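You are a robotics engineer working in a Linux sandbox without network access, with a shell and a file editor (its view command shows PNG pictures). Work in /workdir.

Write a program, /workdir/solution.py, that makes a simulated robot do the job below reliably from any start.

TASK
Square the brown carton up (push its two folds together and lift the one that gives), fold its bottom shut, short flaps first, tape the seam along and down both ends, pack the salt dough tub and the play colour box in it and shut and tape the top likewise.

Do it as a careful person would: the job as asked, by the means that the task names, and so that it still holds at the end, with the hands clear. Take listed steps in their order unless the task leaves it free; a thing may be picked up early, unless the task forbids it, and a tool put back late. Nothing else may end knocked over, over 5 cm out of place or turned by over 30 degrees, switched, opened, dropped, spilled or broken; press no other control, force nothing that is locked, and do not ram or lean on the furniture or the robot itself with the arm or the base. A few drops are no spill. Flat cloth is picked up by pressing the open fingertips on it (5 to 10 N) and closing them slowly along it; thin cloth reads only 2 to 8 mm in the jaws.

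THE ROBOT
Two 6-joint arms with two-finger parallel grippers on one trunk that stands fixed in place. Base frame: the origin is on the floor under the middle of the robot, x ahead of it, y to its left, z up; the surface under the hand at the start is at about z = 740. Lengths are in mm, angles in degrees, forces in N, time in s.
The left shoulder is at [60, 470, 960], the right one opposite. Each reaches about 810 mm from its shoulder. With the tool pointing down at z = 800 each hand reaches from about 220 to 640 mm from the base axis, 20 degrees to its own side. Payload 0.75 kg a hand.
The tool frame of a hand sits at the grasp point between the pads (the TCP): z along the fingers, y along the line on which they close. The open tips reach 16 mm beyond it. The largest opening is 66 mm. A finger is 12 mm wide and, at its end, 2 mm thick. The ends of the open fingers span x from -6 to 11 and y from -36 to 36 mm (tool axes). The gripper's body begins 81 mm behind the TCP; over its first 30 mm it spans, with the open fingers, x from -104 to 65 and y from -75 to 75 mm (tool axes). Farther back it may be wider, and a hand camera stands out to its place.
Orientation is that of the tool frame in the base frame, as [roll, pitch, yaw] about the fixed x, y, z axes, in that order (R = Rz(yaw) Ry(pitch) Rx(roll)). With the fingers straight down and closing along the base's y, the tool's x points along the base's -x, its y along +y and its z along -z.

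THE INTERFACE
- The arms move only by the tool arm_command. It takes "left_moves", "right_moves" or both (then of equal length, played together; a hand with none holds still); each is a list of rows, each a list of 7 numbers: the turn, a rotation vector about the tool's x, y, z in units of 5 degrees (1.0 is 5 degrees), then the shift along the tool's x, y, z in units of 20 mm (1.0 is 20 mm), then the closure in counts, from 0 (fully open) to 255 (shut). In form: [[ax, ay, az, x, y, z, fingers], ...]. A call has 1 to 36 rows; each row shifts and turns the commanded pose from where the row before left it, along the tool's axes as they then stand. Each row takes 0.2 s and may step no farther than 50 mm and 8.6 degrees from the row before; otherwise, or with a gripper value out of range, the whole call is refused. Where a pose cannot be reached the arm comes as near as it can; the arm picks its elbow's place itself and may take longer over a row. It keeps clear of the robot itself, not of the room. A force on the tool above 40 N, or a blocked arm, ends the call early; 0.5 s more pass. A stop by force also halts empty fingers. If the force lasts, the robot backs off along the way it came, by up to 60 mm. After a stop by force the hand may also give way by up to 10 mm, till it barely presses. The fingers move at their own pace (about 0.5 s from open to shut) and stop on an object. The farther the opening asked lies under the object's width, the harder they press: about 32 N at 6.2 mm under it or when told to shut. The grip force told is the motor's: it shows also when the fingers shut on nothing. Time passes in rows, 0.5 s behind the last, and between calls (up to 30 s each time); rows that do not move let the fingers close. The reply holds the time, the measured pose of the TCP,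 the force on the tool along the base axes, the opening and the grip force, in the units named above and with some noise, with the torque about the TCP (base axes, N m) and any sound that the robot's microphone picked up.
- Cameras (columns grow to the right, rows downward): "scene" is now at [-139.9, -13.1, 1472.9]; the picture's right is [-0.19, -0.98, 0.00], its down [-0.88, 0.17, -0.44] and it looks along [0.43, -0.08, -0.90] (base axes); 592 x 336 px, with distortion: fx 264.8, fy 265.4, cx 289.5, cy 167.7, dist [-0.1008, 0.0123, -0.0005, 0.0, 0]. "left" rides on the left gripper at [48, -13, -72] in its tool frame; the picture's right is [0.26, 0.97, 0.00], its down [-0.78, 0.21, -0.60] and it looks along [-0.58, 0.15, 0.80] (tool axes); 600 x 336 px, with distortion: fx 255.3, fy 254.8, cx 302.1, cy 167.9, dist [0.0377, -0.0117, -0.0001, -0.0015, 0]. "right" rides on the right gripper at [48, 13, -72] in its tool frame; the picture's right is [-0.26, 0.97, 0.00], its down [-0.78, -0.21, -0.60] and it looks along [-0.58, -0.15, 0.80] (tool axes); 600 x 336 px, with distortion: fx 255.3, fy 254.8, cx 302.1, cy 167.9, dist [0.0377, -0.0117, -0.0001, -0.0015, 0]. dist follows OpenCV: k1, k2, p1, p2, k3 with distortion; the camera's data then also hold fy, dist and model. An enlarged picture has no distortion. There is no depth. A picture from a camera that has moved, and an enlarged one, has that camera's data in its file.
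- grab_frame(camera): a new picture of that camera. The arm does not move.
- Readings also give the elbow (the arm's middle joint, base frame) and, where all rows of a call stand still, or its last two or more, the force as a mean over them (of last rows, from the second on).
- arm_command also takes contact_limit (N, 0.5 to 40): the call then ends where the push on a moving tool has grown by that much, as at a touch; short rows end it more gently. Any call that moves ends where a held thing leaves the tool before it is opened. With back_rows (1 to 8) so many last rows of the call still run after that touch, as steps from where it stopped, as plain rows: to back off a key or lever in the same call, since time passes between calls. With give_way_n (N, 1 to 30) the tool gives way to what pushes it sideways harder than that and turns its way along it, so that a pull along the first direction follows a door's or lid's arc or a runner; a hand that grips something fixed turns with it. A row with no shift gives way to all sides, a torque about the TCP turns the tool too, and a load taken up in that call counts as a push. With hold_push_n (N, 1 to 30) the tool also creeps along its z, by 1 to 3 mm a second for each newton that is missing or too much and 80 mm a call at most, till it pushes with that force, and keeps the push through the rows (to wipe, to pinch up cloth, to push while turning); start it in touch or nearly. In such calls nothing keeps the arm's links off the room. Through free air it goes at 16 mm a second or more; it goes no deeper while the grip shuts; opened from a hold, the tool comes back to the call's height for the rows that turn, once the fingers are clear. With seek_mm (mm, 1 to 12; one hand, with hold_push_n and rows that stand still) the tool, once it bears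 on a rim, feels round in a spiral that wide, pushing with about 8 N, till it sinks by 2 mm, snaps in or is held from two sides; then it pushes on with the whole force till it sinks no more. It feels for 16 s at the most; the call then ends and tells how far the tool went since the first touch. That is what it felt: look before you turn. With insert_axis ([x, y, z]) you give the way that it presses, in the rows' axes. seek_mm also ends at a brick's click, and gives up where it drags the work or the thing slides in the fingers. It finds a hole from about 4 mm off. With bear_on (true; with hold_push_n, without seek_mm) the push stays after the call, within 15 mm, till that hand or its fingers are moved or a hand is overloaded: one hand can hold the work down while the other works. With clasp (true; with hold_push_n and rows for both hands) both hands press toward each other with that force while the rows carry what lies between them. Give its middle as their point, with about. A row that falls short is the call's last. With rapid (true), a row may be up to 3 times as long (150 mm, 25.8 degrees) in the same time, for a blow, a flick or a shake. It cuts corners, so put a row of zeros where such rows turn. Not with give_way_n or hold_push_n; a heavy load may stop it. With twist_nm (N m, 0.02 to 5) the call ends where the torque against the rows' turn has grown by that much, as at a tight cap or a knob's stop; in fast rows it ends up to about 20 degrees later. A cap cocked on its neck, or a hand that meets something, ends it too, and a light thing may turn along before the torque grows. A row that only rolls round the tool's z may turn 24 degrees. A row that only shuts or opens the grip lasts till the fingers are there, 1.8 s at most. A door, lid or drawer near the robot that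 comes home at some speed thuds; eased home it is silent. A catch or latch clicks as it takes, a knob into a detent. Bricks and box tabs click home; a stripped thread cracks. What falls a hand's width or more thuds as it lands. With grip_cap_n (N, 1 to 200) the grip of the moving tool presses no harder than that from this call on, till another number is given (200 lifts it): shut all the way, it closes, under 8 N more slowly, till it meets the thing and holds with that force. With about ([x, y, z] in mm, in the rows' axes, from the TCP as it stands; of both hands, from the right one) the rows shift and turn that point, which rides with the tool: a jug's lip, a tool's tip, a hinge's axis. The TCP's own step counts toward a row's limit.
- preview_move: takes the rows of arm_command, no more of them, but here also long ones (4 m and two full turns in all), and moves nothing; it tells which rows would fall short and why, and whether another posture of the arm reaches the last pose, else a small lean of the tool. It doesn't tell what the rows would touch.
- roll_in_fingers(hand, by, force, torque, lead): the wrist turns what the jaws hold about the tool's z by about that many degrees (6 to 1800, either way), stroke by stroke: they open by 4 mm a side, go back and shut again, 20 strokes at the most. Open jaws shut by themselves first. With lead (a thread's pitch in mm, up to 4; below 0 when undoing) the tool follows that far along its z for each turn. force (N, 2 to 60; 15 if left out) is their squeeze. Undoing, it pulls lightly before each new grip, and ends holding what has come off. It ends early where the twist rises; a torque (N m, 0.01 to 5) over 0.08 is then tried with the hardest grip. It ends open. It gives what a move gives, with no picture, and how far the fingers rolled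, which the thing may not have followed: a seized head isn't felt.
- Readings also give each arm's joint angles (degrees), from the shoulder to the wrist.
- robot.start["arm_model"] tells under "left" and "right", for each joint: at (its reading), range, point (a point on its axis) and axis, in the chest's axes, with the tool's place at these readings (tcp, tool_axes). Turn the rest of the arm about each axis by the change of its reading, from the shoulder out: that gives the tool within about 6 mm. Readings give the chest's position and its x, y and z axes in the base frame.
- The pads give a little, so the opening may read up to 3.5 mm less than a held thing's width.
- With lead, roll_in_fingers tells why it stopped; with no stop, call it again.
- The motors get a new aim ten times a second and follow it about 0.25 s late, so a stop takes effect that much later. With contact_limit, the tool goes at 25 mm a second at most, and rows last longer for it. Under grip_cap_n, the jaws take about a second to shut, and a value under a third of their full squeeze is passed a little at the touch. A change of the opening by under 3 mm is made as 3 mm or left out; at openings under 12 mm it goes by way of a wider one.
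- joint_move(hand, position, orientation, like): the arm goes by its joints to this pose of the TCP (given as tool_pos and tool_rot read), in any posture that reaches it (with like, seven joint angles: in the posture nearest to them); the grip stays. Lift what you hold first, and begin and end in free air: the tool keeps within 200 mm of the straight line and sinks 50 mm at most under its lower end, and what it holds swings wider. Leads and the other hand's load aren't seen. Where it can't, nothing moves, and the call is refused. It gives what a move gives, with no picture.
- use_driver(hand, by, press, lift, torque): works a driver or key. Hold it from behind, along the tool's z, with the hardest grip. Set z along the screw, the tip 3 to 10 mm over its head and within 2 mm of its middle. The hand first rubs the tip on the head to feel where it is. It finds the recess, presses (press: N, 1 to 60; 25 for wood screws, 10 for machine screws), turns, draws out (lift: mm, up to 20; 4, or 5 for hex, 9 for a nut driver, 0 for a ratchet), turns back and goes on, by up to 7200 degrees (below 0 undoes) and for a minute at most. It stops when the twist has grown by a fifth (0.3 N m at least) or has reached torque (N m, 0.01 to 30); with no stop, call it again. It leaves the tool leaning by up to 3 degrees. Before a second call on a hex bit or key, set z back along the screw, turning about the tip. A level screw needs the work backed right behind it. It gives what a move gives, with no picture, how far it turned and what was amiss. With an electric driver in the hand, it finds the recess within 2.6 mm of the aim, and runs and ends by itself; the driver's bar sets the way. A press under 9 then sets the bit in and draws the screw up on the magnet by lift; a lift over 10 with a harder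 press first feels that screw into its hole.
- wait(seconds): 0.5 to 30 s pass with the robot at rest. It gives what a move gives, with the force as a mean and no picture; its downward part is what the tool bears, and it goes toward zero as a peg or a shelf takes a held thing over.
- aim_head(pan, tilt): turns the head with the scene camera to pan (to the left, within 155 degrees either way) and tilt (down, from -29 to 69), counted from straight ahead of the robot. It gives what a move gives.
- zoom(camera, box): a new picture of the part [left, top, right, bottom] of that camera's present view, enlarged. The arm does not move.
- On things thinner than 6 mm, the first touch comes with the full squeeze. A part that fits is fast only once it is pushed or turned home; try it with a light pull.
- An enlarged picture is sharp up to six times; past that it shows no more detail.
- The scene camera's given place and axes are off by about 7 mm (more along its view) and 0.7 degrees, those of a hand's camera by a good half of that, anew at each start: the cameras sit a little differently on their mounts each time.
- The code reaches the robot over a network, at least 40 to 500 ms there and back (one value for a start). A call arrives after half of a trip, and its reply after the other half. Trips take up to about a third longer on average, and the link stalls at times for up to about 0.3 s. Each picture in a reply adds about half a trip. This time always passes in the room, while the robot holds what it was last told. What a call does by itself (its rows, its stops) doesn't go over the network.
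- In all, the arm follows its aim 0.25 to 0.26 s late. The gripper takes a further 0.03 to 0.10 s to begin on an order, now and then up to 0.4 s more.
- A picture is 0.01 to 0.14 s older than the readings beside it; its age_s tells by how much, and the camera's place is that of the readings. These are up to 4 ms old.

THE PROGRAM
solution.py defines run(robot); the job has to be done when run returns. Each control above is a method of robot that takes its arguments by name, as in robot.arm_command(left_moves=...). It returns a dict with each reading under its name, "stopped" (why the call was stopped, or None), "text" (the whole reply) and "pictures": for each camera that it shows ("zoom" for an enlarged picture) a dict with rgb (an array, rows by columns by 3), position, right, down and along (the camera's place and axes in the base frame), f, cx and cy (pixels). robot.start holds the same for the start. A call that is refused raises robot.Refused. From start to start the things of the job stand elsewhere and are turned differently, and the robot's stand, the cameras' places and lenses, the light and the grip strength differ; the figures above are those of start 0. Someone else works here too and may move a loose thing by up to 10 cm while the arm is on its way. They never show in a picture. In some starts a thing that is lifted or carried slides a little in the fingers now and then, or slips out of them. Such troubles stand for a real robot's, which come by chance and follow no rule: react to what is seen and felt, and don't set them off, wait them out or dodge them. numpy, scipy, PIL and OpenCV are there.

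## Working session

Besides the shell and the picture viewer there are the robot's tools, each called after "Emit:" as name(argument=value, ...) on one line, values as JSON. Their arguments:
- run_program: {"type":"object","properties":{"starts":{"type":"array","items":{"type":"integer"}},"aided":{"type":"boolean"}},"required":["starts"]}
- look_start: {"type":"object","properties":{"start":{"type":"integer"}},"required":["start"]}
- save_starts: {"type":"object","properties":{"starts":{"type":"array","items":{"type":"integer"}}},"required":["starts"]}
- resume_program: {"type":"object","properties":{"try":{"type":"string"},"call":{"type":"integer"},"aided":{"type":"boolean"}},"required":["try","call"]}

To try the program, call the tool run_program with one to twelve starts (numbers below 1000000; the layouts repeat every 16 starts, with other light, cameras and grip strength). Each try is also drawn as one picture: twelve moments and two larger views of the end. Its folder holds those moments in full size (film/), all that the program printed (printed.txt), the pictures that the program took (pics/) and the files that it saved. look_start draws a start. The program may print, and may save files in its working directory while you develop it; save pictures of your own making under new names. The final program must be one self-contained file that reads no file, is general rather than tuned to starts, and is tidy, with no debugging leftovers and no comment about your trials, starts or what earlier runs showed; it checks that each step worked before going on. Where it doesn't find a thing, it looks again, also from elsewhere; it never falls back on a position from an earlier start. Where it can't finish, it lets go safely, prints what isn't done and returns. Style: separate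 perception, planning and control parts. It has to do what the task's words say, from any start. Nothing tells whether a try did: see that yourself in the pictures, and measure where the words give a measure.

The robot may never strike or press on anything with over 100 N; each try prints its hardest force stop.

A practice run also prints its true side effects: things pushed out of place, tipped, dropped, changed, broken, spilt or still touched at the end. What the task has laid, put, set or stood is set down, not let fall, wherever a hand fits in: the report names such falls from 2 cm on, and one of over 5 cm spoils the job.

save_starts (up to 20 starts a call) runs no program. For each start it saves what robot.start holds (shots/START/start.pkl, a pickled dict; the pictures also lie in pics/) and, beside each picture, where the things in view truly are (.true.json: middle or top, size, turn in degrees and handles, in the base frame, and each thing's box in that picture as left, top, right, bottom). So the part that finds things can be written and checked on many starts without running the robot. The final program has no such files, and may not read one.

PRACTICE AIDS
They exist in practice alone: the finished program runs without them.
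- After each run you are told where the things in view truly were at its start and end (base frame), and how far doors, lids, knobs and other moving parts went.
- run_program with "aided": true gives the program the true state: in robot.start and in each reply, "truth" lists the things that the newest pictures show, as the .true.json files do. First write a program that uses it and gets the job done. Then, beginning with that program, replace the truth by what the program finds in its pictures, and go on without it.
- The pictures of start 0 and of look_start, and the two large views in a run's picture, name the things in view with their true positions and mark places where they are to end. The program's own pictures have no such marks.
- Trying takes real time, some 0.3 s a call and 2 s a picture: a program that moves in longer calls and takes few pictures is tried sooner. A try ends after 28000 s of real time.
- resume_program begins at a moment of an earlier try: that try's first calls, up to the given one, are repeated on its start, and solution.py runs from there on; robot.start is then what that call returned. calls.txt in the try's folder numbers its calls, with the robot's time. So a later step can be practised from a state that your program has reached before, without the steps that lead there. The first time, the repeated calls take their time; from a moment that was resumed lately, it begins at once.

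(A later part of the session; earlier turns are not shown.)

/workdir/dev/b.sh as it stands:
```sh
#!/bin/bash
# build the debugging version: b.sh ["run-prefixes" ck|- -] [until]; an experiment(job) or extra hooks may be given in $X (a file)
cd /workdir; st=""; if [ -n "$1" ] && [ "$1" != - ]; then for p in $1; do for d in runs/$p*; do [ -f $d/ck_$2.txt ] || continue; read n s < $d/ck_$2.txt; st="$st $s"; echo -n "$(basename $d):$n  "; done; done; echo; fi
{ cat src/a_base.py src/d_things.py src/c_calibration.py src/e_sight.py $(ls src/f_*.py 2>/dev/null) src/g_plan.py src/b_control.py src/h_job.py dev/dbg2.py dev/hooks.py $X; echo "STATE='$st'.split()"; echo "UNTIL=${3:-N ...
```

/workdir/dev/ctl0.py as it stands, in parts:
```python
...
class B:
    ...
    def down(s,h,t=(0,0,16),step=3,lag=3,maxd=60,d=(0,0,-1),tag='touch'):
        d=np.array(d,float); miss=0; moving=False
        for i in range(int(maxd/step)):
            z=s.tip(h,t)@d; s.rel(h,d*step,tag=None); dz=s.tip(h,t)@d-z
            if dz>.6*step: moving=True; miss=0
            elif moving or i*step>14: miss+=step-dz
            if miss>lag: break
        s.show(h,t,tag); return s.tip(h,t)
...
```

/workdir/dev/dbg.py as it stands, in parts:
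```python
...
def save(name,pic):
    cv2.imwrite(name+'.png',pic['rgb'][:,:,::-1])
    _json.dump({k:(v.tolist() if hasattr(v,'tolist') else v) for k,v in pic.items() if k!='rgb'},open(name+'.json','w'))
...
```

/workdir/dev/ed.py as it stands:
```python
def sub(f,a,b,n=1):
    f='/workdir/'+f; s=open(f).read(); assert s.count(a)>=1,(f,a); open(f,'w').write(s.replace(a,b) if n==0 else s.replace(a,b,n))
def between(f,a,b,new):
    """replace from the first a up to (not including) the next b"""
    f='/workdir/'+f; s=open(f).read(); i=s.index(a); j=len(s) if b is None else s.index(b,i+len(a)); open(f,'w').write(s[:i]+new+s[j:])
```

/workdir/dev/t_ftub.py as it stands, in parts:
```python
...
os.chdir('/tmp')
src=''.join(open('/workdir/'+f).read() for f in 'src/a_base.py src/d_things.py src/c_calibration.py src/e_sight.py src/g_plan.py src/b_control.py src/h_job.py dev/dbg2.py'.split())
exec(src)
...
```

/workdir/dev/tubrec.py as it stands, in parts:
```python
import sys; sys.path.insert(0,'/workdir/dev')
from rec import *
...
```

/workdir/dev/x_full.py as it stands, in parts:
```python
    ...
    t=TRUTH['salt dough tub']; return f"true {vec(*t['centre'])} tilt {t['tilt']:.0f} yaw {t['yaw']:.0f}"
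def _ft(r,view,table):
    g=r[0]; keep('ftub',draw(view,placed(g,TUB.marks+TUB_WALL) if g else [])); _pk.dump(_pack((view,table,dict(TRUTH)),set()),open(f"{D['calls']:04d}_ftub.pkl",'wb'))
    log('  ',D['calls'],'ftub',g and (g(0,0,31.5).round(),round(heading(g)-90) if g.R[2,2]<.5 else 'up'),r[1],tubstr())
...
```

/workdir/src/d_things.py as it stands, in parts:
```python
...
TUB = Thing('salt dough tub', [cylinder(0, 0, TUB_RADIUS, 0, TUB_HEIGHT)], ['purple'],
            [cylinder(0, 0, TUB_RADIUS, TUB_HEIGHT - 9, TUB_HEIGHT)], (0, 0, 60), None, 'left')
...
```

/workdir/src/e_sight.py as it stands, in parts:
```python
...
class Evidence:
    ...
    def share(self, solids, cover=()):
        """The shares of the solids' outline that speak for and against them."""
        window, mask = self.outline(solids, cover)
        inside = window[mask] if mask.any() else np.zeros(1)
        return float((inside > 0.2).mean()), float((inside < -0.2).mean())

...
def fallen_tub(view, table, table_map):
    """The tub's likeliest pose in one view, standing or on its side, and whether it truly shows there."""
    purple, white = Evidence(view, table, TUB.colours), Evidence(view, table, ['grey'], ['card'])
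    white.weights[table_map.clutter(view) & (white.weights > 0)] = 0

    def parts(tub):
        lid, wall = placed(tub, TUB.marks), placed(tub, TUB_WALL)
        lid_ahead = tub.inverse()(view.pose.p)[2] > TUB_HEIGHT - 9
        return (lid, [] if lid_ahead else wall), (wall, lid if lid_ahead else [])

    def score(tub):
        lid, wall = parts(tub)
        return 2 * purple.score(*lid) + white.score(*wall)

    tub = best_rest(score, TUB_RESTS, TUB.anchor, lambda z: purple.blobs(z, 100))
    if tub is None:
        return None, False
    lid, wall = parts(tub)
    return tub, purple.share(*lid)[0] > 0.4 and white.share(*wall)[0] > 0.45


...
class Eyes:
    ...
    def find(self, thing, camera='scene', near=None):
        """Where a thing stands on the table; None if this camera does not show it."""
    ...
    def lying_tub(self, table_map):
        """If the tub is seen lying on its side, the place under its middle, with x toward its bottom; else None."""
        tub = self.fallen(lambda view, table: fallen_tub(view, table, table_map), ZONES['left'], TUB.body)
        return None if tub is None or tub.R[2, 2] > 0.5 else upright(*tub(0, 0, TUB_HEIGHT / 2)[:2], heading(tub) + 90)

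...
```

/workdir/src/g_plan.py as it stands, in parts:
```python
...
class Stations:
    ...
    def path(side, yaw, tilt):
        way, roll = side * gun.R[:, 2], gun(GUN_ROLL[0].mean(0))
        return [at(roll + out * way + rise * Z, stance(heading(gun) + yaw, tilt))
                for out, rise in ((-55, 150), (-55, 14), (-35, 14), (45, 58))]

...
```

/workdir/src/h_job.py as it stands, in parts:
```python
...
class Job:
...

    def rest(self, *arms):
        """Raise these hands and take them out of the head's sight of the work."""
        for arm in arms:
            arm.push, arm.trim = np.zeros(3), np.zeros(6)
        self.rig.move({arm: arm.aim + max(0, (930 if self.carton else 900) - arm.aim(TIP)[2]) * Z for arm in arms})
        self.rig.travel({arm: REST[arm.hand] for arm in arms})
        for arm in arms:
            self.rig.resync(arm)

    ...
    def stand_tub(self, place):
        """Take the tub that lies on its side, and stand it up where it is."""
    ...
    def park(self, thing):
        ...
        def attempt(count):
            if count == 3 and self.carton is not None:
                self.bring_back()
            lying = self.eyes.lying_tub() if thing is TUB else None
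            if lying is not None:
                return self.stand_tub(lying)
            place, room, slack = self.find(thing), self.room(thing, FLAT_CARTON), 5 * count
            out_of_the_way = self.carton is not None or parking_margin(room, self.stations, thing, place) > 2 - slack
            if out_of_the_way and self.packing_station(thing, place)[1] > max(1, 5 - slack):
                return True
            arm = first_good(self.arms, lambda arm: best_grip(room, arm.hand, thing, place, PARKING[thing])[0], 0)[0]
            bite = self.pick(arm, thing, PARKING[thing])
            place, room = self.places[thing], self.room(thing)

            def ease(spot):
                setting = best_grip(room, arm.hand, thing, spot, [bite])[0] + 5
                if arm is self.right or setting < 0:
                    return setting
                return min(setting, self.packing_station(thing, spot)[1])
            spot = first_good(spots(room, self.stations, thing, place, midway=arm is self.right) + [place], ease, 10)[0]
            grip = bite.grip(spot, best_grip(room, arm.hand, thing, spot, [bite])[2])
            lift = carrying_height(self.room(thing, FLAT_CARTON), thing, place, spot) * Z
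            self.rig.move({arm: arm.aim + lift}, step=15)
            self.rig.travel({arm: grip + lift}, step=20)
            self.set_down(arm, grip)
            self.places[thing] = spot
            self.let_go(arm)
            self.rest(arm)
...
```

```bash
cd /workdir && cat > /tmp/e1.py <<'EOF'
import sys; sys.path.insert(0,'/workdir/dev')
from ed import *
sub('src/e_sight.py','''white.share(*wall)[0] > 0.45''','''white.share(*wall)[0] > 0.6''')
sub('src/h_job.py','''            lying = self.eyes.lying_tub() if thing is TUB else None
            if lying is not None:
                return self.stand_tub(lying)
''','''            if thing is TUB and (count > 2 or not self.unmoved(TUB)):
                lying = self.eyes.lying_tub(self.map)
                if lying is not None:
                    return self.stand_tub(lying)
''')
sub('src/h_job.py','''    def rest(self, *arms):
''','''    def unmoved(self, thing):
        """Whether a thing shows where it was last seen or set down."""
        place = self.eyes.find(thing, near=self.places[thing])
        return place is not None and np.linalg.norm(place.p - self.places[thing].p) < 15

    def rest(self, *arms):
''')
sub('dev/x_full.py','def _ft(r,view,table):','def _ft(r,view,table,m):')
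EOF
python3 /tmp/e1.py; cat dev/rec.py | head -30; cat dev/sum.sh; cat runs/159_start403/log.txt | grep -n "BACK OFF" 
```

```text
"""rec.py run first last [flags]: the flight recorder. flags: l r (hands, in the true carton's frame; w = world), g (gun), f (flaps), c (only rows where the carton moved)"""
import sys,pickle,glob,numpy as np
from scipy.spatial.transform import Rotation
def load(run):
    f=open(sorted(glob.glob(f'/workdir/runs/{run}*'))[0]+'/rec.pkl','rb'); out=[]
    while True:
        try: out.append(pickle.load(f))
        except EOFError: return out
def I(v): return ','.join('%d'%round(x) for x in np.ravel(v))
def box(T):
    if 'brown carton' not in T: return None
    t=T['brown carton']; y=np.radians(t['yaw']); a=np.array([np.cos(y),np.sin(y),0])
    if t['tilt']<45:
        y+=np.pi/2; return np.array(t['centre'],float),Rotation.from_rotvec([0,0,(y+np.pi/2)%np.pi-np.pi/2]).as_matrix()
    a*=np.sign(a[1]); b=np.cross([0,0,1],a); f=np.array(t['centre'])
    ins=np.array([t['centre'] for n,t in T.items() if (n.endswith(' wall') or 'inside' in n) and 'centre' in t] or [f]).mean(0); side=np.sign((ins-f)@b)
    return f+side*b*71.75,np.column_stack([a,b,[0,0,1]])
if __name__=='__main__':
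    run,a,b=sys.argv[1],int(sys.argv[2]),int(sys.argv[3]); fl=sys.argv[4] if len(sys.argv)>4 else 'lr'
    T={}; last=None
    for r in load(run):
        if 'brown carton' in r['truth']: T={k:v for k,v in T.items() if 'carton' not in k or 'flap' in k}
        T.update(r['truth'])
        if not a<=r['n']<=b: continue
        B=box(T); s=f"{r['n']} {r['stack'][1 if r['stack'] and r['stack'][0].startswith(('roll','clasp')) and len(r['stack'])>1 else 0] if r['stack'] else ''}"
        key=None
        if B: key=np.r_[B[0],np.degrees(np.arctan2(B[1][1,0],B[1][0,0]))]; s+=' B'+I(key)+('' if 'brown carton' in r['truth'] else '?')+(' t%d'%T['brown carton']['tilt'] if T['brown carton']['tilt'] not in(0,90) else '')
        if 'c' in fl:
            if last is not None and key is not None and np.abs(key-last).max()<3 and not r['stopped']: continue
            last=key
#!/bin/bash
# one line of events a try
cd /workdir; for d in runs/$1_*; do echo -n "$(basename $d | cut -c10-): "; grep -h "BACK OFF\|lay_tape\|taped\|lift_fold\|DONE\|FAIL\|topple\|fetch_gun\|inside\|stand_tub\|CRASH\|Trace\|Error" $d/log.txt | cut -c1-130 | awk '{$1=$1};1' | sed -E 's/taped //; s/lay_tape ([A-Za-z]*).*/LT \1/; s/inside ([A-Za-z]*).*/in \1/; s/lift_fold/LF/; s/^[0-9]+ (seam|near|far|in) /\1 /' | tr '\n' ';' | cut -c1-1100; echo; done
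53:   293 BACK OFF ('take_gun:2131', ('stopped in row 5 (right hand): the held thing left the tool; the commanded pose is now the
121:   598 BACK OFF ('roll:2185', ('stopped in row 6 (left hand): the force on the tool passed its limit at 40 N (the readings are
143:   687 BACK OFF ('tape_near_end:2269', ('the roller does not get on the near wall',))
```

```bash
cd /workdir && sed -n 1,225p src/b_control.py
```

```text
# ======================================================================== control

OPEN, SHUT = 0, 255
RESTING_FORCE, SINKING_FORCE = vec(0, 0, -1.7), 4.5


def closure(opening):
    return int(SHUT * (1 - opening / 66))


class Load:
    """What a hand carries: its weight, and in the tool frame its centre of mass and where it bears on the work."""

    def __init__(self, weight=0.0, centre=(0, 0, 0), point=(0, 0, 0)):
        self.weight, self.centre, self.point = weight * Z, vec(*centre), vec(*point)

    def wrench(self, R, push):
        """The force and the twist that the tool must exert to carry the load and make it push."""
        return push + self.weight, (np.cross(R @ self.point, push) + np.cross(R @ self.centre, self.weight)) / 1000


class Arm:
    """What the program knows of one arm: its aim, its command and the play in its joints."""

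    load = Load()

    def __init__(self, hand, reading):
        self.hand, self.zero = hand, np.zeros(6)
        self.read(reading)
        self.closure, self.push = OPEN if self.opening > 60 else SHUT, np.zeros(3)
        self.rebase()

    def read(self, reading):
        get = lambda name: np.array(reading[f'{self.hand}_{name}'], float)
        told = Pose(get('tool_pos'), Rotation.from_euler('xyz', get('tool_rot'), degrees=True).as_matrix())
        self.force, self.opening = get('wrist_force'), float(get('opening'))
        self.q = get('joint angles')[[0, 1, 3, 4, 5, 6]] * MIRROR[self.hand] + self.zero
        self.pose = forward(self.hand, self.q)[0] * self.told(self.q).inverse() * told

    def told(self, q):
        """The pose that the motors tell, and must be told, when the joints truly stand at q."""
        return forward(self.hand, q - self.zero)[0]

    def yielding(self, q):
        return yielding(self.hand, q, *self.load.wrench(forward(self.hand, q)[0].R, self.push))

    def felt_command(self):
        """Where the command must stand, to judge by the measured pose and the motors' force."""
        q = self.measured_joints()
        return self.told(q + yielding(self.hand, q, RESTING_FORCE - self.force)[0])

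    def measured_joints(self):
        q = inverse(self.hand, self.pose, self.q)
        return self.q if q is None else q

    def rebase(self, command=None):
        """Aim at the measured pose, after the robot has set its command by itself."""
        self.aim, self.q_aim, self.trim = self.pose, self.measured_joints(), np.zeros(6)
        self.command, self.unsure = command or self.felt_command(), command is None
        lead, friction = self.yielding(self.q_aim)
        q = inverse(self.hand, self.command, self.q_aim)
        self.play = np.zeros(6) if q is None else np.clip(wrap(q + self.zero - self.q_aim - lead) / friction, -1, 1)

    def row_to(self, aim):
        """One row that brings the tool to aim, allowing for load and friction in the joints."""
        q = inverse(self.hand, within_reach(self.hand, aim), self.q_aim)
        self.play = np.clip(self.play + wrap(q - self.q_aim) / 0.15, -1, 1)
        self.aim, self.q_aim = aim, q
        lead, friction = self.yielding(q)
        return self.row(self.told(q + lead + friction * self.play + self.trim))

    def row(self, command):
        """The row that takes the command there, or as far that way as a row may go."""
        step = self.command.inverse() * command
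        shift, spin = step.p, rotvec(step.R)
        shift = shift * min(1, 49.5 / max(np.linalg.norm(shift), 1e-9))
        spin = spin * min(1, 8.5 / max(np.linalg.norm(spin), 1e-9))
        self.command = self.command * Pose(shift, turn(spin))
        return [*map(float, spin / 5), *map(float, shift / 20), int(self.closure)]

    def point(self, local=TIP):
        return self.pose(local)


class Rig:
    """The robot's two arms and its cameras."""

    def __init__(self, robot):
        self.robot = robot
        self.arms = {hand: Arm(hand, robot.start) for hand in HANDS}
        self.left, self.right = self.arms['left'], self.arms['right']
        self.reply = self.readings = robot.start
        self.heard = ''

    def call(self, name, **arguments):
        self.reply = getattr(self.robot, name)(**arguments)
        self.heard += self.reply['text'].partition('heard:')[2].partition('\n')[0]
        if 'left_tool_pos' in self.reply:
            self.readings = self.reply
            for arm in self.arms.values():
                arm.read(self.reply)
        return self.reply

    def set_zeros(self, calibration):
        for hand, arm in self.arms.items():
            arm.zero = calibration.joints(hand)
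            arm.read(self.readings)
            arm.rebase(arm.command)

    def swing(self, arm, pose):
        """Go to a pose by the joints, through free air."""
        q = inverse(arm.hand, within_reach(arm.hand, pose))
        command = arm.told(q + arm.yielding(q)[0])
        self.call('joint_move', hand=arm.hand, position=command.p.tolist(),
                  orientation=Rotation.from_matrix(command.R).as_euler('xyz', degrees=True).tolist(),
                  like=np.insert(q * MIRROR[arm.hand], 2, 0).tolist())
        self.check(arm)
        arm.rebase(command)

    def move(self, paths, step=30.0, spin=6.0, ease=True, **options):
        """Lead one arm or both through lists of poses, in step with each other."""
        paths = {arm: [path] if isinstance(path, Pose) else list(path) for arm, path in paths.items()}
        legs = max(len(path) for path in paths.values())
        last = {arm: arm.aim for arm in paths}
        moments = []
        for leg in range(legs):
            goal = {arm: path[min(leg, len(path) - 1)] for arm, path in paths.items()}
            length = max(max(np.linalg.norm(goal[arm].p - last[arm].p) / step,
                             np.linalg.norm(rotvec(last[arm].R.T @ goal[arm].R)) / spin) for arm in paths)
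            count = max(1, int(np.ceil(length - 1e-6)))
            shares = list(np.arange(1, count + 1) / count)
            if ease and leg == legs - 1 and length * step / count > 12:
                shares.insert(-1, 1 - 0.2 / count)
            moments += [{arm: last[arm].toward(goal[arm], share) for arm in paths} for share in shares]
            last = goal
        for first in range(0, len(moments), 36):
            self.play(moments[first:first + 36], **options)

    def travel(self, goals, **options):
        """Go straight to far poses, each wrist turning the way round that its joints allow."""
        paths = {}
        for arm, goal in goals.items():
            q = inverse(arm.hand, within_reach(arm.hand, goal))
            paths[arm] = [at(arm.aim(TIP) + (goal(TIP) - arm.aim(TIP)) * share,
                             forward(arm.hand, arm.q_aim + (q - arm.q_aim) * share)[0].R)
                          for share in (1 / 3, 2 / 3, 1)]
        self.move(paths, **options)

    def send(self, rows, **options):
        """Send each of some arms its rows, in one call."""
        return self.call('arm_command', **{f'{arm.hand}_moves': moves for arm, moves in rows.items()}, **options)

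    def check(self, *moved):
        """If the last call was stopped, take up the commands again and pass the stop on."""
        stopped = self.reply['stopped']
        if stopped:
            self.recover(*moved)
            raise Stopped(stopped)

    def play(self, moments, **options):
        """Send one call's worth of aims."""
        reply = self.send({arm: [arm.row_to(moment[arm]) for moment in moments] for arm in moments[0]}, **options)
        self.check(*moments[0])
        for arm in moments[0]:
            if f'{arm.hand} hand out of reach' in reply['text']:
                aim = arm.aim
                arm.rebase()
                if np.linalg.norm(arm.aim.p - aim.p) > 40:
                    raise Stopped('a hand fell short of its aim')

    def recover(self, *moved):
        """Take up the commands again after a stop. A hand that was only holding something down presses again."""
        others_reset = "row's line" not in self.reply['stopped']
        for arm in self.arms.values():
            aim = arm.aim
            if arm in moved or others_reset:
                arm.rebase()
            if arm not in moved and others_reset and arm.push.any():
                self.send({arm: [arm.row_to(aim) for _ in range(2)]})

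    def resync(self, arm):
        """In free air, tell the arm its command anew if a stop has left that uncertain or the tool is off its aim."""
        off = arm.aim.inverse() * arm.pose
        if arm.unsure or np.linalg.norm(off.p) > 7 or np.linalg.norm(rotvec(off.R)) > 1.5:
            self.swing(arm, arm.aim)

    def settle(self, *arms, within=1.5, tries=3):
        """Trim the joints till the tool rests where it is aimed."""
        for _ in range(tries):
            off = [arm for arm in arms if np.linalg.norm(arm.point() - arm.aim(TIP)) > within]
            if not off:
                break
            for arm in off:
                error = wrap(arm.q_aim - arm.measured_joints())
                wrong = np.abs(error) > 0.07
                back = wrong & (error * arm.play < 0)
                arm.trim += np.where(wrong, error, 0)
                arm.play = np.where(back, np.sign(error) * 0.7, arm.play)
            self.play([{arm: arm.aim for arm in off}])

    def grip(self, arm, closure, **options):
        arm.closure = closure
        self.send({arm: [[0, 0, 0, 0, 0, 0, int(closure)]]}, **options)
        self.check(arm)

    def press(self, arm, push):
        """Stand still and exert this force."""
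        arm.push = np.array(push, float)
        self.move({arm: [arm.aim, arm.aim]})

    def touch(self, arm, depth, force=3.5):
        """Sink straight down, by depth at the most, till the tool meets something. True if it did."""
        friction_to_come = max(0.0, SINKING_FORCE - arm.push[2] - arm.force[2])
        rows = [arm.row(arm.command - 4 * Z) for _ in range(int(np.ceil(depth / 4)))]
        stopped = self.send({arm: rows}, contact_limit=force + friction_to_come)['stopped']
        if not stopped:
            arm.rebase(arm.command)
        elif "row's line" in stopped:
            arm.rebase(arm.command + (arm.felt_command().p - arm.command.p) * Z)
        else:
            self.recover(arm)
        arm.unsure = True
        return bool(stopped)
```

```bash
cd /workdir && python3 dev/rec.py 159_start403 585 600 lrgk | cut -c1-220; echo; python3 dev/rec.py 159_start411 578 590 lrgk | cut -c1-220; sed -n 30,60p dev/rec.py
```

```text
585 grip_gun:2110 B341,-114,790,135 L73,9,52 e8,20,-2 F5,1,24 R-275,192,62 e-2,-2,3 F5,5,0 K-392,145,-105 G454,-439,769 y-8 t0
586 grip_gun:2111 B341,-114,790,135 L73,9,52 e8,20,-2 F5,1,24 R-275,192,62 e-2,-2,3 F5,5,0 K-392,145,-105 G454,-439,769 y-8 t0
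587 grip_gun:2116 B341,-114,790,135 L73,9,52 e8,20,-2 F7,1,21 R-273,193,6 e-1,0,2 F0,-1,3 K-390,146,-160 G454,-439,769 y-8 t0
588 grip_gun:2117 B341,-114,790,135 L73,9,52 e8,20,-2 F5,-1,25 R-274,193,-24 e-1,-1,2 F-1,-2,2 K-390,146,-192 G454,-439,769 y-8 t0
589 grip_gun:2118 B341,-114,790,135 L73,9,52 e8,20,-2 F5,1,26 R-272,194,-26 e0,0,0 F-3,-1,4 K-389,149,-193 G454,-439,769 y-8 t0
590 grip_gun:2120 B341,-114,790,135 L73,9,52 e8,20,-2 F5,1,25 R-272,195,-27 e1,1,-1 F2,3,2 K-389,150,-194 G455,-435,769 y-10 t0
591 take_gun:2129 B341,-114,790,135 L73,9,52 e8,20,-2 F4,1,23 R-272,195,-27 e1,1,-1 F-2,-2,5 G455,-435,769 y-10 t0
592 take_gun:2131 B342,-114,790,135 L74,9,52 e8,20,-2 F6,3,21 R-328,152,103 e0,0,-1 F7,7,-4 G510,-442,862 y-9 t44
593 take_gun:2133 B342,-114,790,135 L74,9,52 e8,20,-2 F5,2,24 R-328,152,103 e0,-1,0 F5,5,-2 G510,-442,862 y-9 t44
594 show_gun:2142 B342,-114,790,135 L74,9,52 e8,20,-2 F5,2,22 R-258,176,160 e-1,0,0 F-7,-8,-3 G442,-404,918 y-2 t45
595 show_gun:2143 B342,-114,790,135 L74,9,52 e8,20,-2 F4,2,24 R-256,175,161 e1,0,1 F-5,-5,-4 G390,-454,914 y-134 t54
596 show_gun:2148 B342,-114,790,135 L74,9,52 e8,20,-2 F4,2,24 R-256,175,161 e1,0,1 F-5,-5,-4 K-223,310,24 G390,-454,914 y-134 t54
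597 attempt:2295 B342,-114,790,135 L74,9,52 e8,20,-2 F5,1,24 R-215,-3,229 e1,-2,2 F5,9,-6 K-182,2,32 G505,-280,970 y-131 t86
598 catch_tape:2194 B342,-114,790,135 L74,9,55 e7,19,1 F5,-3,4 R-226,-1,191 e-10,0,19 F-6,-7,-2 K-158,1,4 G488,-264,871 y138 t90 STOP
599 persist:1558 B342,-114,790,135? L74,9,55 e0,0,0 F5,-3,4 R-226,-1,191 e0,0,0 F-6,-7,-2 K-158,1,4 G488,-264,873 y138 t90
600 let_go:1689 B342,-114,790,135? L73,9,55 e0,0,1 F4,-3,4 R-223,-2,193 e3,-1,2 F-4,-4,-2 K-155,1,6 G490,-265,870 y137 t90  rip

578 take_gun:2132 B340,-117,790,135? L76,7,53 e9,21,-2 F0,4,19 R-417,230,104 e0,-1,0 F-2,-3,-1 G501,-556,866 y7 t46
579 take_gun:2133 B340,-117,790,135? L76,7,53 e9,21,-2 F1,2,20 R-417,231,104 e0,0,0 F2,0,-1 G500,-556,866 y7 t46
580 show_gun:2142 B340,-117,790,135? L76,7,53 e9,21,-2 F1,4,18 R-256,174,160 e1,2,0 F-6,-8,-5 G417,-392,922 y29 t46
581 show_gun:2143 B340,-117,790,135? L76,7,53 e9,21,-2 F2,2,20 R-253,174,160 e3,2,0 F-6,-8,-4 G384,-457,921 y-136 t47
582 show_gun:2148 B340,-117,790,135? L76,7,53 e9,21,-2 F2,2,20 R-253,174,160 e3,2,0 F-6,-8,-4 K-222,308,23 G384,-457,921 y-136 t47
583 attempt:2295 B340,-117,790,135? L76,7,53 e9,21,-2 F1,3,19 R-214,-5,217 e2,2,-1 F4,9,-5 K-182,2,29 G502,-284,965 y-140 t87
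584 catch_tape:2194 B340,-117,790,135? L77,7,53 e9,20,-2 F2,2,20 R-237,-6,186 e-24,2,22 F-4,4,15 K-152,-15,15 G488,-272,867 y136 t89  rip
585 catch_tape:2195 B340,-117,790,135? L77,7,53 e9,20,-2 F0,2,20 R-237,-6,186 e-24,1,22 F-9,10,25 K-151,-15,16 G489,-272,867 y136 t90
586 catch_tape:2195 B340,-117,790,135? L77,7,53 e9,20,-3 F3,3,21 R-229,-9,181 e-15,-2,17 F-13,9,34 K-144,-13,10 G488,-267,869 y137 t90
587 catch_tape:2195 B340,-117,790,135? L77,7,55 e9,21,0 F5,-4,4 R-224,-10,177 e-11,-3,13 F-2,-3,-1 K-138,-11,6 G488,-266,870 y138 t89 STOP
588 catch_tape:2195 B340,-117,790,135? L77,7,53 e9,20,-2 F15,0,20 R-224,-10,176 e-11,-3,12 F-1,-1,-2 K-139,-11,6 G488,-266,870 y138 t89
589 persist:1558 B340,-117,790,135? L77,7,53 e9,20,-2 F15,0,20 R-224,-10,176 e0,0,0 F-1,-1,-2 K-139,-11,6 G488,-266,870 y138 t89
590 show_gun:2146 B340,-117,790,135? L76,7,53 e8,20,-3 F13,2,19 R-259,173,162 e-2,1,2 F0,-2,-1 K-226,298,21 G367,-481,877 y-135 t54  snap
            last=key
        p0,R0=(np.zeros(3),np.eye(3)) if 'w' in fl or not B else B
        for h in('left','right'):
            if h[0] in fl:
                m=r['arms'][h]; tip=m['p']+m['R'][:,2]*16; aim=m['ap']+m['aR'][:,2]*16
                s+=f" {h[0].upper()}{I(R0.T@(tip-p0))} e{I(R0.T@(tip-aim))} F{I(R0.T@m['F'])}"+(' o%d'%m['op'] if 'o' in fl else '')
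        if 'k' in fl and r['hold']:
            m=r['arms']['right']; hp,hR=r['hold']; s+=' K'+I(R0.T@(m['p']+m['R']@hR.T@(np.array([141.5,-50.5,0])-hp)-p0))
        if 'g' in fl and 'red tape gun' in T: g=T['red tape gun']; s+=f" G{I(g['centre'])} y{g['yaw']:.0f} t{g['tilt']:.0f}"+('' if 'red tape gun' in r['truth'] else '?')
        if 'f' in fl: s+=' '+' '.join(''.join(w[0] for w in n.split()[2:])+'%.0f'%t['now'] for n,t in sorted(T.items()) if 'now' in t and 'carton' in n and abs(t['now'])>2.5 and abs(t['now']-90)>2)
        print(s+(' '+r['heard'][:10] if r['heard'] else '')+(' STOP' if r['stopped'] else ''))
```

```bash
cd /workdir && ls runs/159_start411/*backoff* runs/159_start403/*backoff*; grep -n "hold" runs/159_start411/log.txt | head; grep -n "hold" runs/159_start403/log.txt | head;  python3 dev/rec.py 159_start411 205 232 rgk | cut -c1-220 | grep "show_gun\|catch\|attempt"; python3 dev/rec.py 159_start411 590 640 rgk | cut -c1-220 | grep "show_gun\|catch\|attempt"
```

```text
runs/159_start403/0294_backoff.png
runs/159_start403/0599_backoff.png
runs/159_start403/0688_backoff.png
runs/159_start411/0589_backoff.png
590 show_gun:2146 B340,-117,790,135? R-259,173,162 e-2,1,2 F0,-2,-1 K-226,298,21 G367,-481,877 y-135 t54  snap
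591 show_gun:2148 B340,-117,790,135? R-259,173,162 e-2,1,2 F0,-2,-1 K-226,298,21 G367,-481,877 y-135 t54
611 attempt:2293 B357,-112,790,134? R-186,221,197 e2,1,-3 F0,1,1 K-61,304,1 G444,-571,769 y8 t0
612 attempt:2293 B357,-112,790,134? R-186,221,197 e2,1,-3 F0,1,1 K-61,304,1 G444,-571,769 y8 t0
623 show_gun:2142 B357,-112,790,134? R-251,184,159 e0,1,-1 F-7,-8,-4 G418,-390,920 y30 t46
624 show_gun:2143 B357,-112,790,134? R-248,184,161 e3,0,1 F-4,-5,-4 G383,-456,922 y-137 t46
625 show_gun:2148 B357,-112,790,134? R-248,184,161 e3,0,1 F-4,-5,-4 K-215,318,25 G383,-456,922 y-137 t46
626 attempt:2295 B357,-112,790,134? R-213,-5,219 e2,0,0 F3,8,-5 K-181,1,30 G516,-282,966 y-141 t87
627 catch_tape:2194 B357,-112,790,134? R-212,-5,165 e1,1,0 F0,-2,0 K-123,2,-6 G504,-270,909 y144 t87
628 catch_tape:2196 B357,-112,790,134? R-201,-4,165 e-3,1,0 F-12,-9,-6 K-111,1,-5 G497,-263,909 y143 t87  rip
629 catch_tape:2197 B357,-112,790,134? R-199,-3,166 e1,2,-2 F-5,1,-12 K-108,3,-3 G496,-263,910 y144 t87
630 catch_tape:2199 B357,-112,790,134? R-194,-6,197 e4,0,-4 F-6,1,-11 K-102,2,28 G495,-259,940 y142 t88  snap, rip
```

```bash
cd /workdir && python3 - <<'EOF'
from PIL import Image
import glob
fs=['runs/159_start403/0599_backoff.png','runs/159_start411/0589_backoff.png']
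ims=[Image.open(f) for f in fs]
print([i.size for i in ims])
m=Image.new('RGB',(1200,600))
for k,i in enumerate(ims): m.paste(i.crop((220,60,420,260)).resize((600,600),Image.LANCZOS),(600*k,0))
m.save('view/m.png')
EOF
sed -n 1,200p runs/159_start411/calls.txt | tail -1; grep -n "^58[2-7]" runs/159_start411/calls.txt | cut -c1-200
```

```text
[(592, 336), (592, 336)]
200 376.1 s arm_command
582:582 1132.8 s zoom
583:583 1136.8 s arm_command
584:584 1139.2 s arm_command
585:585 1140.3 s arm_command
586:586 1141.4 s arm_command
587:587 1142.7 s arm_command
```

View /workdir/view/m.png

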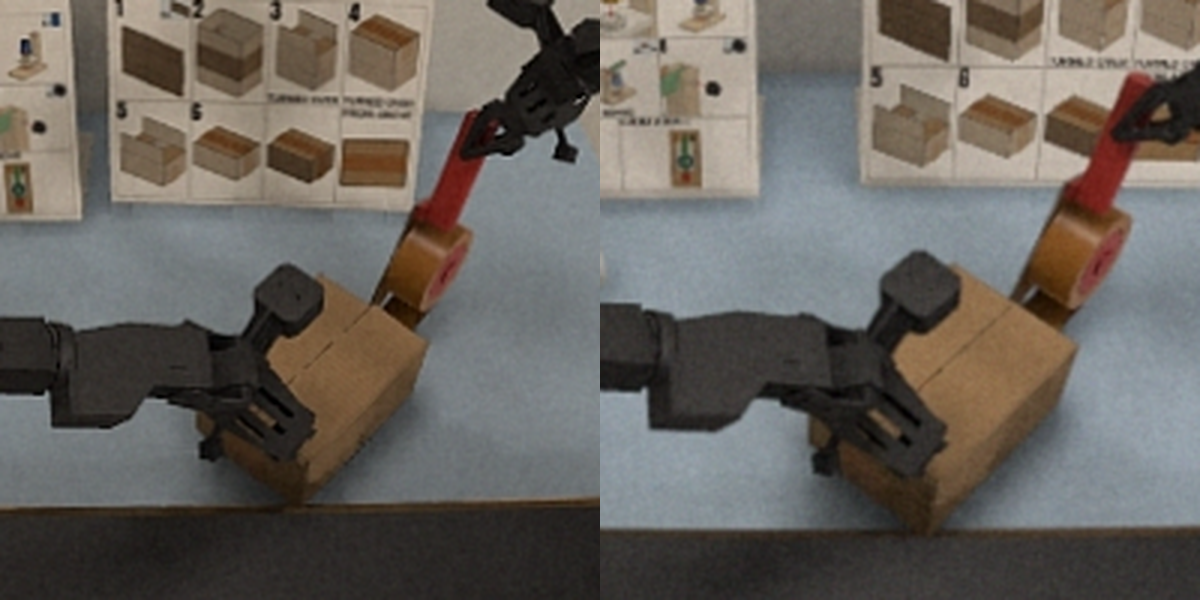

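```bash
cd /workdir && cat dev/x_lay.py | head -40; X="dev/x_full.py dev/x_lay.py" dev/b.sh "150_start264 150_start254 154_start307 149_start235" 9; ls -la solution.py
```

```text
def experiment(job):
    rig,arm=job.rig,job.left
    rng=np.random.default_rng(int(job.stamp*10)+SEED)
    for k in range(4):
        job.see_carton(OPEN_END,SHUT_END); job.park(TUB); place=job.find(TUB); log('before',tubstr())
        room=job.room(TUB,FLAT_CARTON)
        for _ in range(1000):
            tilt=rng.choice([45,-45,30,-30]); bite=Bite(8*np.sign(tilt),22,tilt)
            lie=upright(*(place.p[:2]+rng.uniform(-70,70,2)),rng.uniform(0,360))*Pose(-31*X)*Pose(27*Z,about_y(90))
            g=lie*bite.grip(Pose(),180*(tilt<0))
            if room.gap(footprint(placed(lie,TUB.body))).min()>3 and lie.p[0]>room.edge+50 and room.ease('left',[g,g+HOVER])>3 and min(inverse('left',g+z*Z)[4] for z in (0,40,80,130))>15 and best_grip(room,'left',TUB,place,[bite])[0]>0: break
        else: log('no spot'); return
        job.pick(arm,TUB,[bite]); rig.move({arm:arm.aim+130*Z},step=15,grip_cap_n=200); rig.travel({arm:g+130*Z},step=20); job.set_down(arm,g); job.let_go(arm); job.rest(arm)
        log('== laid',lie(0,0,31.5),round(heading(lie*Pose(R=about_y(-90)))))
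    job.pack(TUB)
SEED=0
150_start264:359  150_start254:405  154_start307:375  149_start235:391  
-rw-r--r-- 1 agent agent 4065496 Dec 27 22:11 solution.py
```

Emit:
resume_program(try="150_start264", call=359, aided=true)

```text
start 264: the program ran to its end; ended at 932 s after 235 calls; force stops 0; side effects: none; picture: runs/160_start264/film.png
truly, at the start (base frame, mm): brown carton middle [483.0, -60.0, 742.0], turned -67.0 degrees; salt dough tub middle [392.0, 213.0, 771.0], turned 165.0 degrees; brown carton inside top [444.0, -77.0, 813.0], turned -67.0 degrees; play colour box middle [493.0, 262.0, 765.0], turned 35.0 degrees; noodle die middle [378.0, 350.0, 747.0], turned 90.0 degrees; brown carton left bottom flap middle [397.0, -63.0, 748.0], turned to 0.0 degrees (shut 90.0, open 0.0); pin cap middle [473.0, 350.0, 749.0], turned 90.0 degrees; brown carton front bottom flap middle [405.0, -93.0, 742.0], turned to 0.0 degrees (shut 90.0, open 0.0); press piston middle [578.0, 345.0, 777.0], turned 90.0 degrees; star die middle [388.0, 440.0, 747.0], turned 90.0 degrees; brown carton left wall middle [471.0, -33.0, 748.0], turned to 2.0 degrees (shut 90.0, open 0.0); lever knob middle [483.0, 440.0, 757.0], turned 90.0 degrees; brown carton left top flap middle [545.0, -2.0, 748.0], turned to 0.0 degrees (shut 90.0, open 0.0); brown carton back bottom flap middle [459.0, -222.0, 751.0], turned to 0.0 degrees (shut 90.0, open 0.0); press barrel middle [588.0, 435.0, 775.0], turned 90.0 degrees; brown carton front top flap middle [560.0, -28.0, 742.0], turned to 0.0 degrees (shut 90.0, open 0.0)
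truly, at the end (base frame, mm): brown carton middle [440.0, 35.0, 790.0], turned -92.0 degrees; salt dough tub middle [387.0, 89.0, 779.0], turned 110.0 degrees; play colour box middle [493.0, 262.0, 765.0], turned 35.0 degrees; brown carton left top flap middle [372.0, 137.0, 870.0], turned to -0.9 degrees (shut 90.0, open 0.0); noodle die middle [378.0, 350.0, 747.0], turned 90.0 degrees; star die middle [388.0, 440.0, 747.0], turned 90.0 degrees; pin cap middle [473.0, 350.0, 749.0], turned 90.0 degrees; brown carton left wall middle [372.0, 136.0, 790.0], turned to 88.0 degrees (shut 90.0, open 0.0); lever knob middle [483.0, 440.0, 757.0], turned 90.0 degrees; red tape gun middle [520.0, -430.0, 769.0], turned -5.0 degrees; brown carton back top flap middle [298.0, 35.0, 874.0], turned to 1.3 degrees (shut 90.0, open 0.0); press piston middle [578.0, 345.0, 777.0], turned 90.0 degrees; brown carton front top flap middle [440.0, 35.0, 874.0], turned to -0.2 degrees (shut 90.0, open 0.0); brown carton left bottom flap middle [372.0, 101.0, 745.0], turned to 89.7 degrees (shut 90.0, open 0.0); brown carton right top flap middle [365.0, -67.0, 870.0], turned to 0.8 degrees (shut 90.0, open 0.0); press barrel middle [588.0, 435.0, 775.0], turned 90.0 degrees
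truly, parts that move: brown carton left bottom flap turns from 90 (shut) to 0 (open) degrees: 0 at the start, 0 to 89.8 on the way, 89.7 at the end; brown carton front bottom flap turns from 90 (shut) to 0 (open) degrees: 0 at the start, 0 to 90.2 on the way, 90.1 at the end; brown carton left wall turns from 90 (shut) to 0 (open) degrees: 2 at the start, 2 to 88 on the way, 88 at the end; brown carton left top flap turns from 90 (shut) to 0 (open) degrees: 0 at the start, -1 to 5.2 on the way, -0.9 at the end; brown carton back bottom flap turns from 90 (shut) to 0 (open) degrees: 0 at the start, 0 to 90 on the way, 90 at the end; brown carton front top flap turns from 90 (shut) to 0 (open) degrees: 0 at the start, -0.2 to 0 on the way, -0.2 at the end; brown carton right top flap turns from 90 (shut) to 0 (open) degrees: 0.8 at the start, 0.8 to 0.8 on the way, 0.8 at the end; brown carton right wall turns from 90 (shut) to 0 (open) degrees: 88 at the start, 88 to 88 on the way, 88 at the end
```

```bash
cd /workdir && grep "ftub\|stand_tub\|laid\|BACK\|inside\|DONE\|FAIL" runs/160_start264/log.txt | cut -c1-150; cp -r src bak/src_160; X="dev/x_full.py" dev/b.sh - -
```

```text
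== laid [345.7 235.4 767. ] -108
   386 ftub (array([346., 236., 767.]), -105) True true [340. 239. 767.] tilt 87 yaw -24
   387 ftub (array([346., 236., 767.]), -106) True true [340. 239. 767.] tilt 87 yaw -24
   399 stand_tub true [324. 211. 771.] tilt 0 yaw 96
   401 ftub (array([333., 210., 772.]), 'up') True true [324. 211. 771.] tilt 0 yaw 96
   402 ftub (array([332., 210., 772.]), 'up') True true [324. 211. 771.] tilt 0 yaw 96
== laid [328.2 227.6 767. ] -161
   425 ftub (array([338., 229., 767.]), -160) True true [332. 231. 767.] tilt 87 yaw 113
   426 ftub (array([338., 229., 767.]), -160) True true [332. 231. 767.] tilt 87 yaw 113
   441 stand_tub true [327. 220. 771.] tilt 0 yaw 15
== laid [361.3 166.  767. ] -84
   467 ftub (array([362., 165., 767.]), -78) True true [355. 166. 767.] tilt 87 yaw -172
   468 ftub (array([362., 164., 767.]), -79) True true [355. 166. 767.] tilt 87 yaw -172
   484 stand_tub true [330. 158. 771.] tilt 0 yaw -32
   486 ftub (array([339., 157., 772.]), 'up') True true [330. 158. 771.] tilt 0 yaw -32
   487 ftub (array([339., 157., 772.]), 'up') True true [330. 158. 771.] tilt 0 yaw -32
== laid [338.5 201.4 767. ] -111
   526 ftub (array([338., 203., 767.]), -109) True true [332. 205. 767.] tilt 87 yaw 160
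   527 ftub (array([339., 202., 767.]), -110) True true [332. 205. 767.] tilt 87 yaw 160
   539 stand_tub true [310. 187. 771.] tilt 0 yaw -28
   543 ftub (array([319., 186., 772.]), 'up') True true [310. 187. 771.] tilt 0 yaw -28
   544 ftub (array([319., 186., 772.]), 'up') True true [310. 187. 771.] tilt 0 yaw -28
   563 BACK OFF ('check_hold:1697', ('the salt dough tub is not in the hand',))
   570 inside False (array([165.6, -28.9, -19. ]), 0)
   572 ftub (array([411., 199., 772.]), 'up') True true [403. 202. 771.] tilt 0 yaw -27
   573 ftub (array([411., 200., 772.]), 'up') True true [403. 202. 771.] tilt 0 yaw -27
   594 inside True (array([ 52.1, -16.9, -11. ]), 0)
DONE 931.7
```

```bash
cd /workdir && cat dev/final.sh; dev/final.sh; python3 dev/unused.py; awk 'length>120' solution.py; wc -l solution.py; cat src/z_run.py; cp solution.py bak/solution_161.py
```

```text
#!/bin/bash
cd /workdir; cat src/a_base.py src/d_things.py src/c_calibration.py src/e_sight.py $(ls src/f_*.py 2>/dev/null) src/g_plan.py src/b_control.py src/h_job.py src/z_run.py > solution.py; python3 -m pyflakes solution.py; python3 -m py_compile solution.py; wc -l solution.py
2465 solution.py
def run
def __call__
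def __mul__
def __add__
def __sub__
undefined set()
no doc: []
2465 solution.py


def run(robot):
    """Do the whole job; where a step fails for good, let go and tell what is left undone."""
    job = Job(robot)
    steps = job.steps()
    for done, (_, step) in enumerate(steps):
        try:
            step()
        except Exception as trouble:
            job.give_up()
            print(f'Stopped: {trouble}. Not done: ' + '; '.join(name for name, _ in steps[done:]) + '.')
            return
    print('The carton is packed, and taped at the bottom and the top.')
python3.13: No module named pyflakes
```

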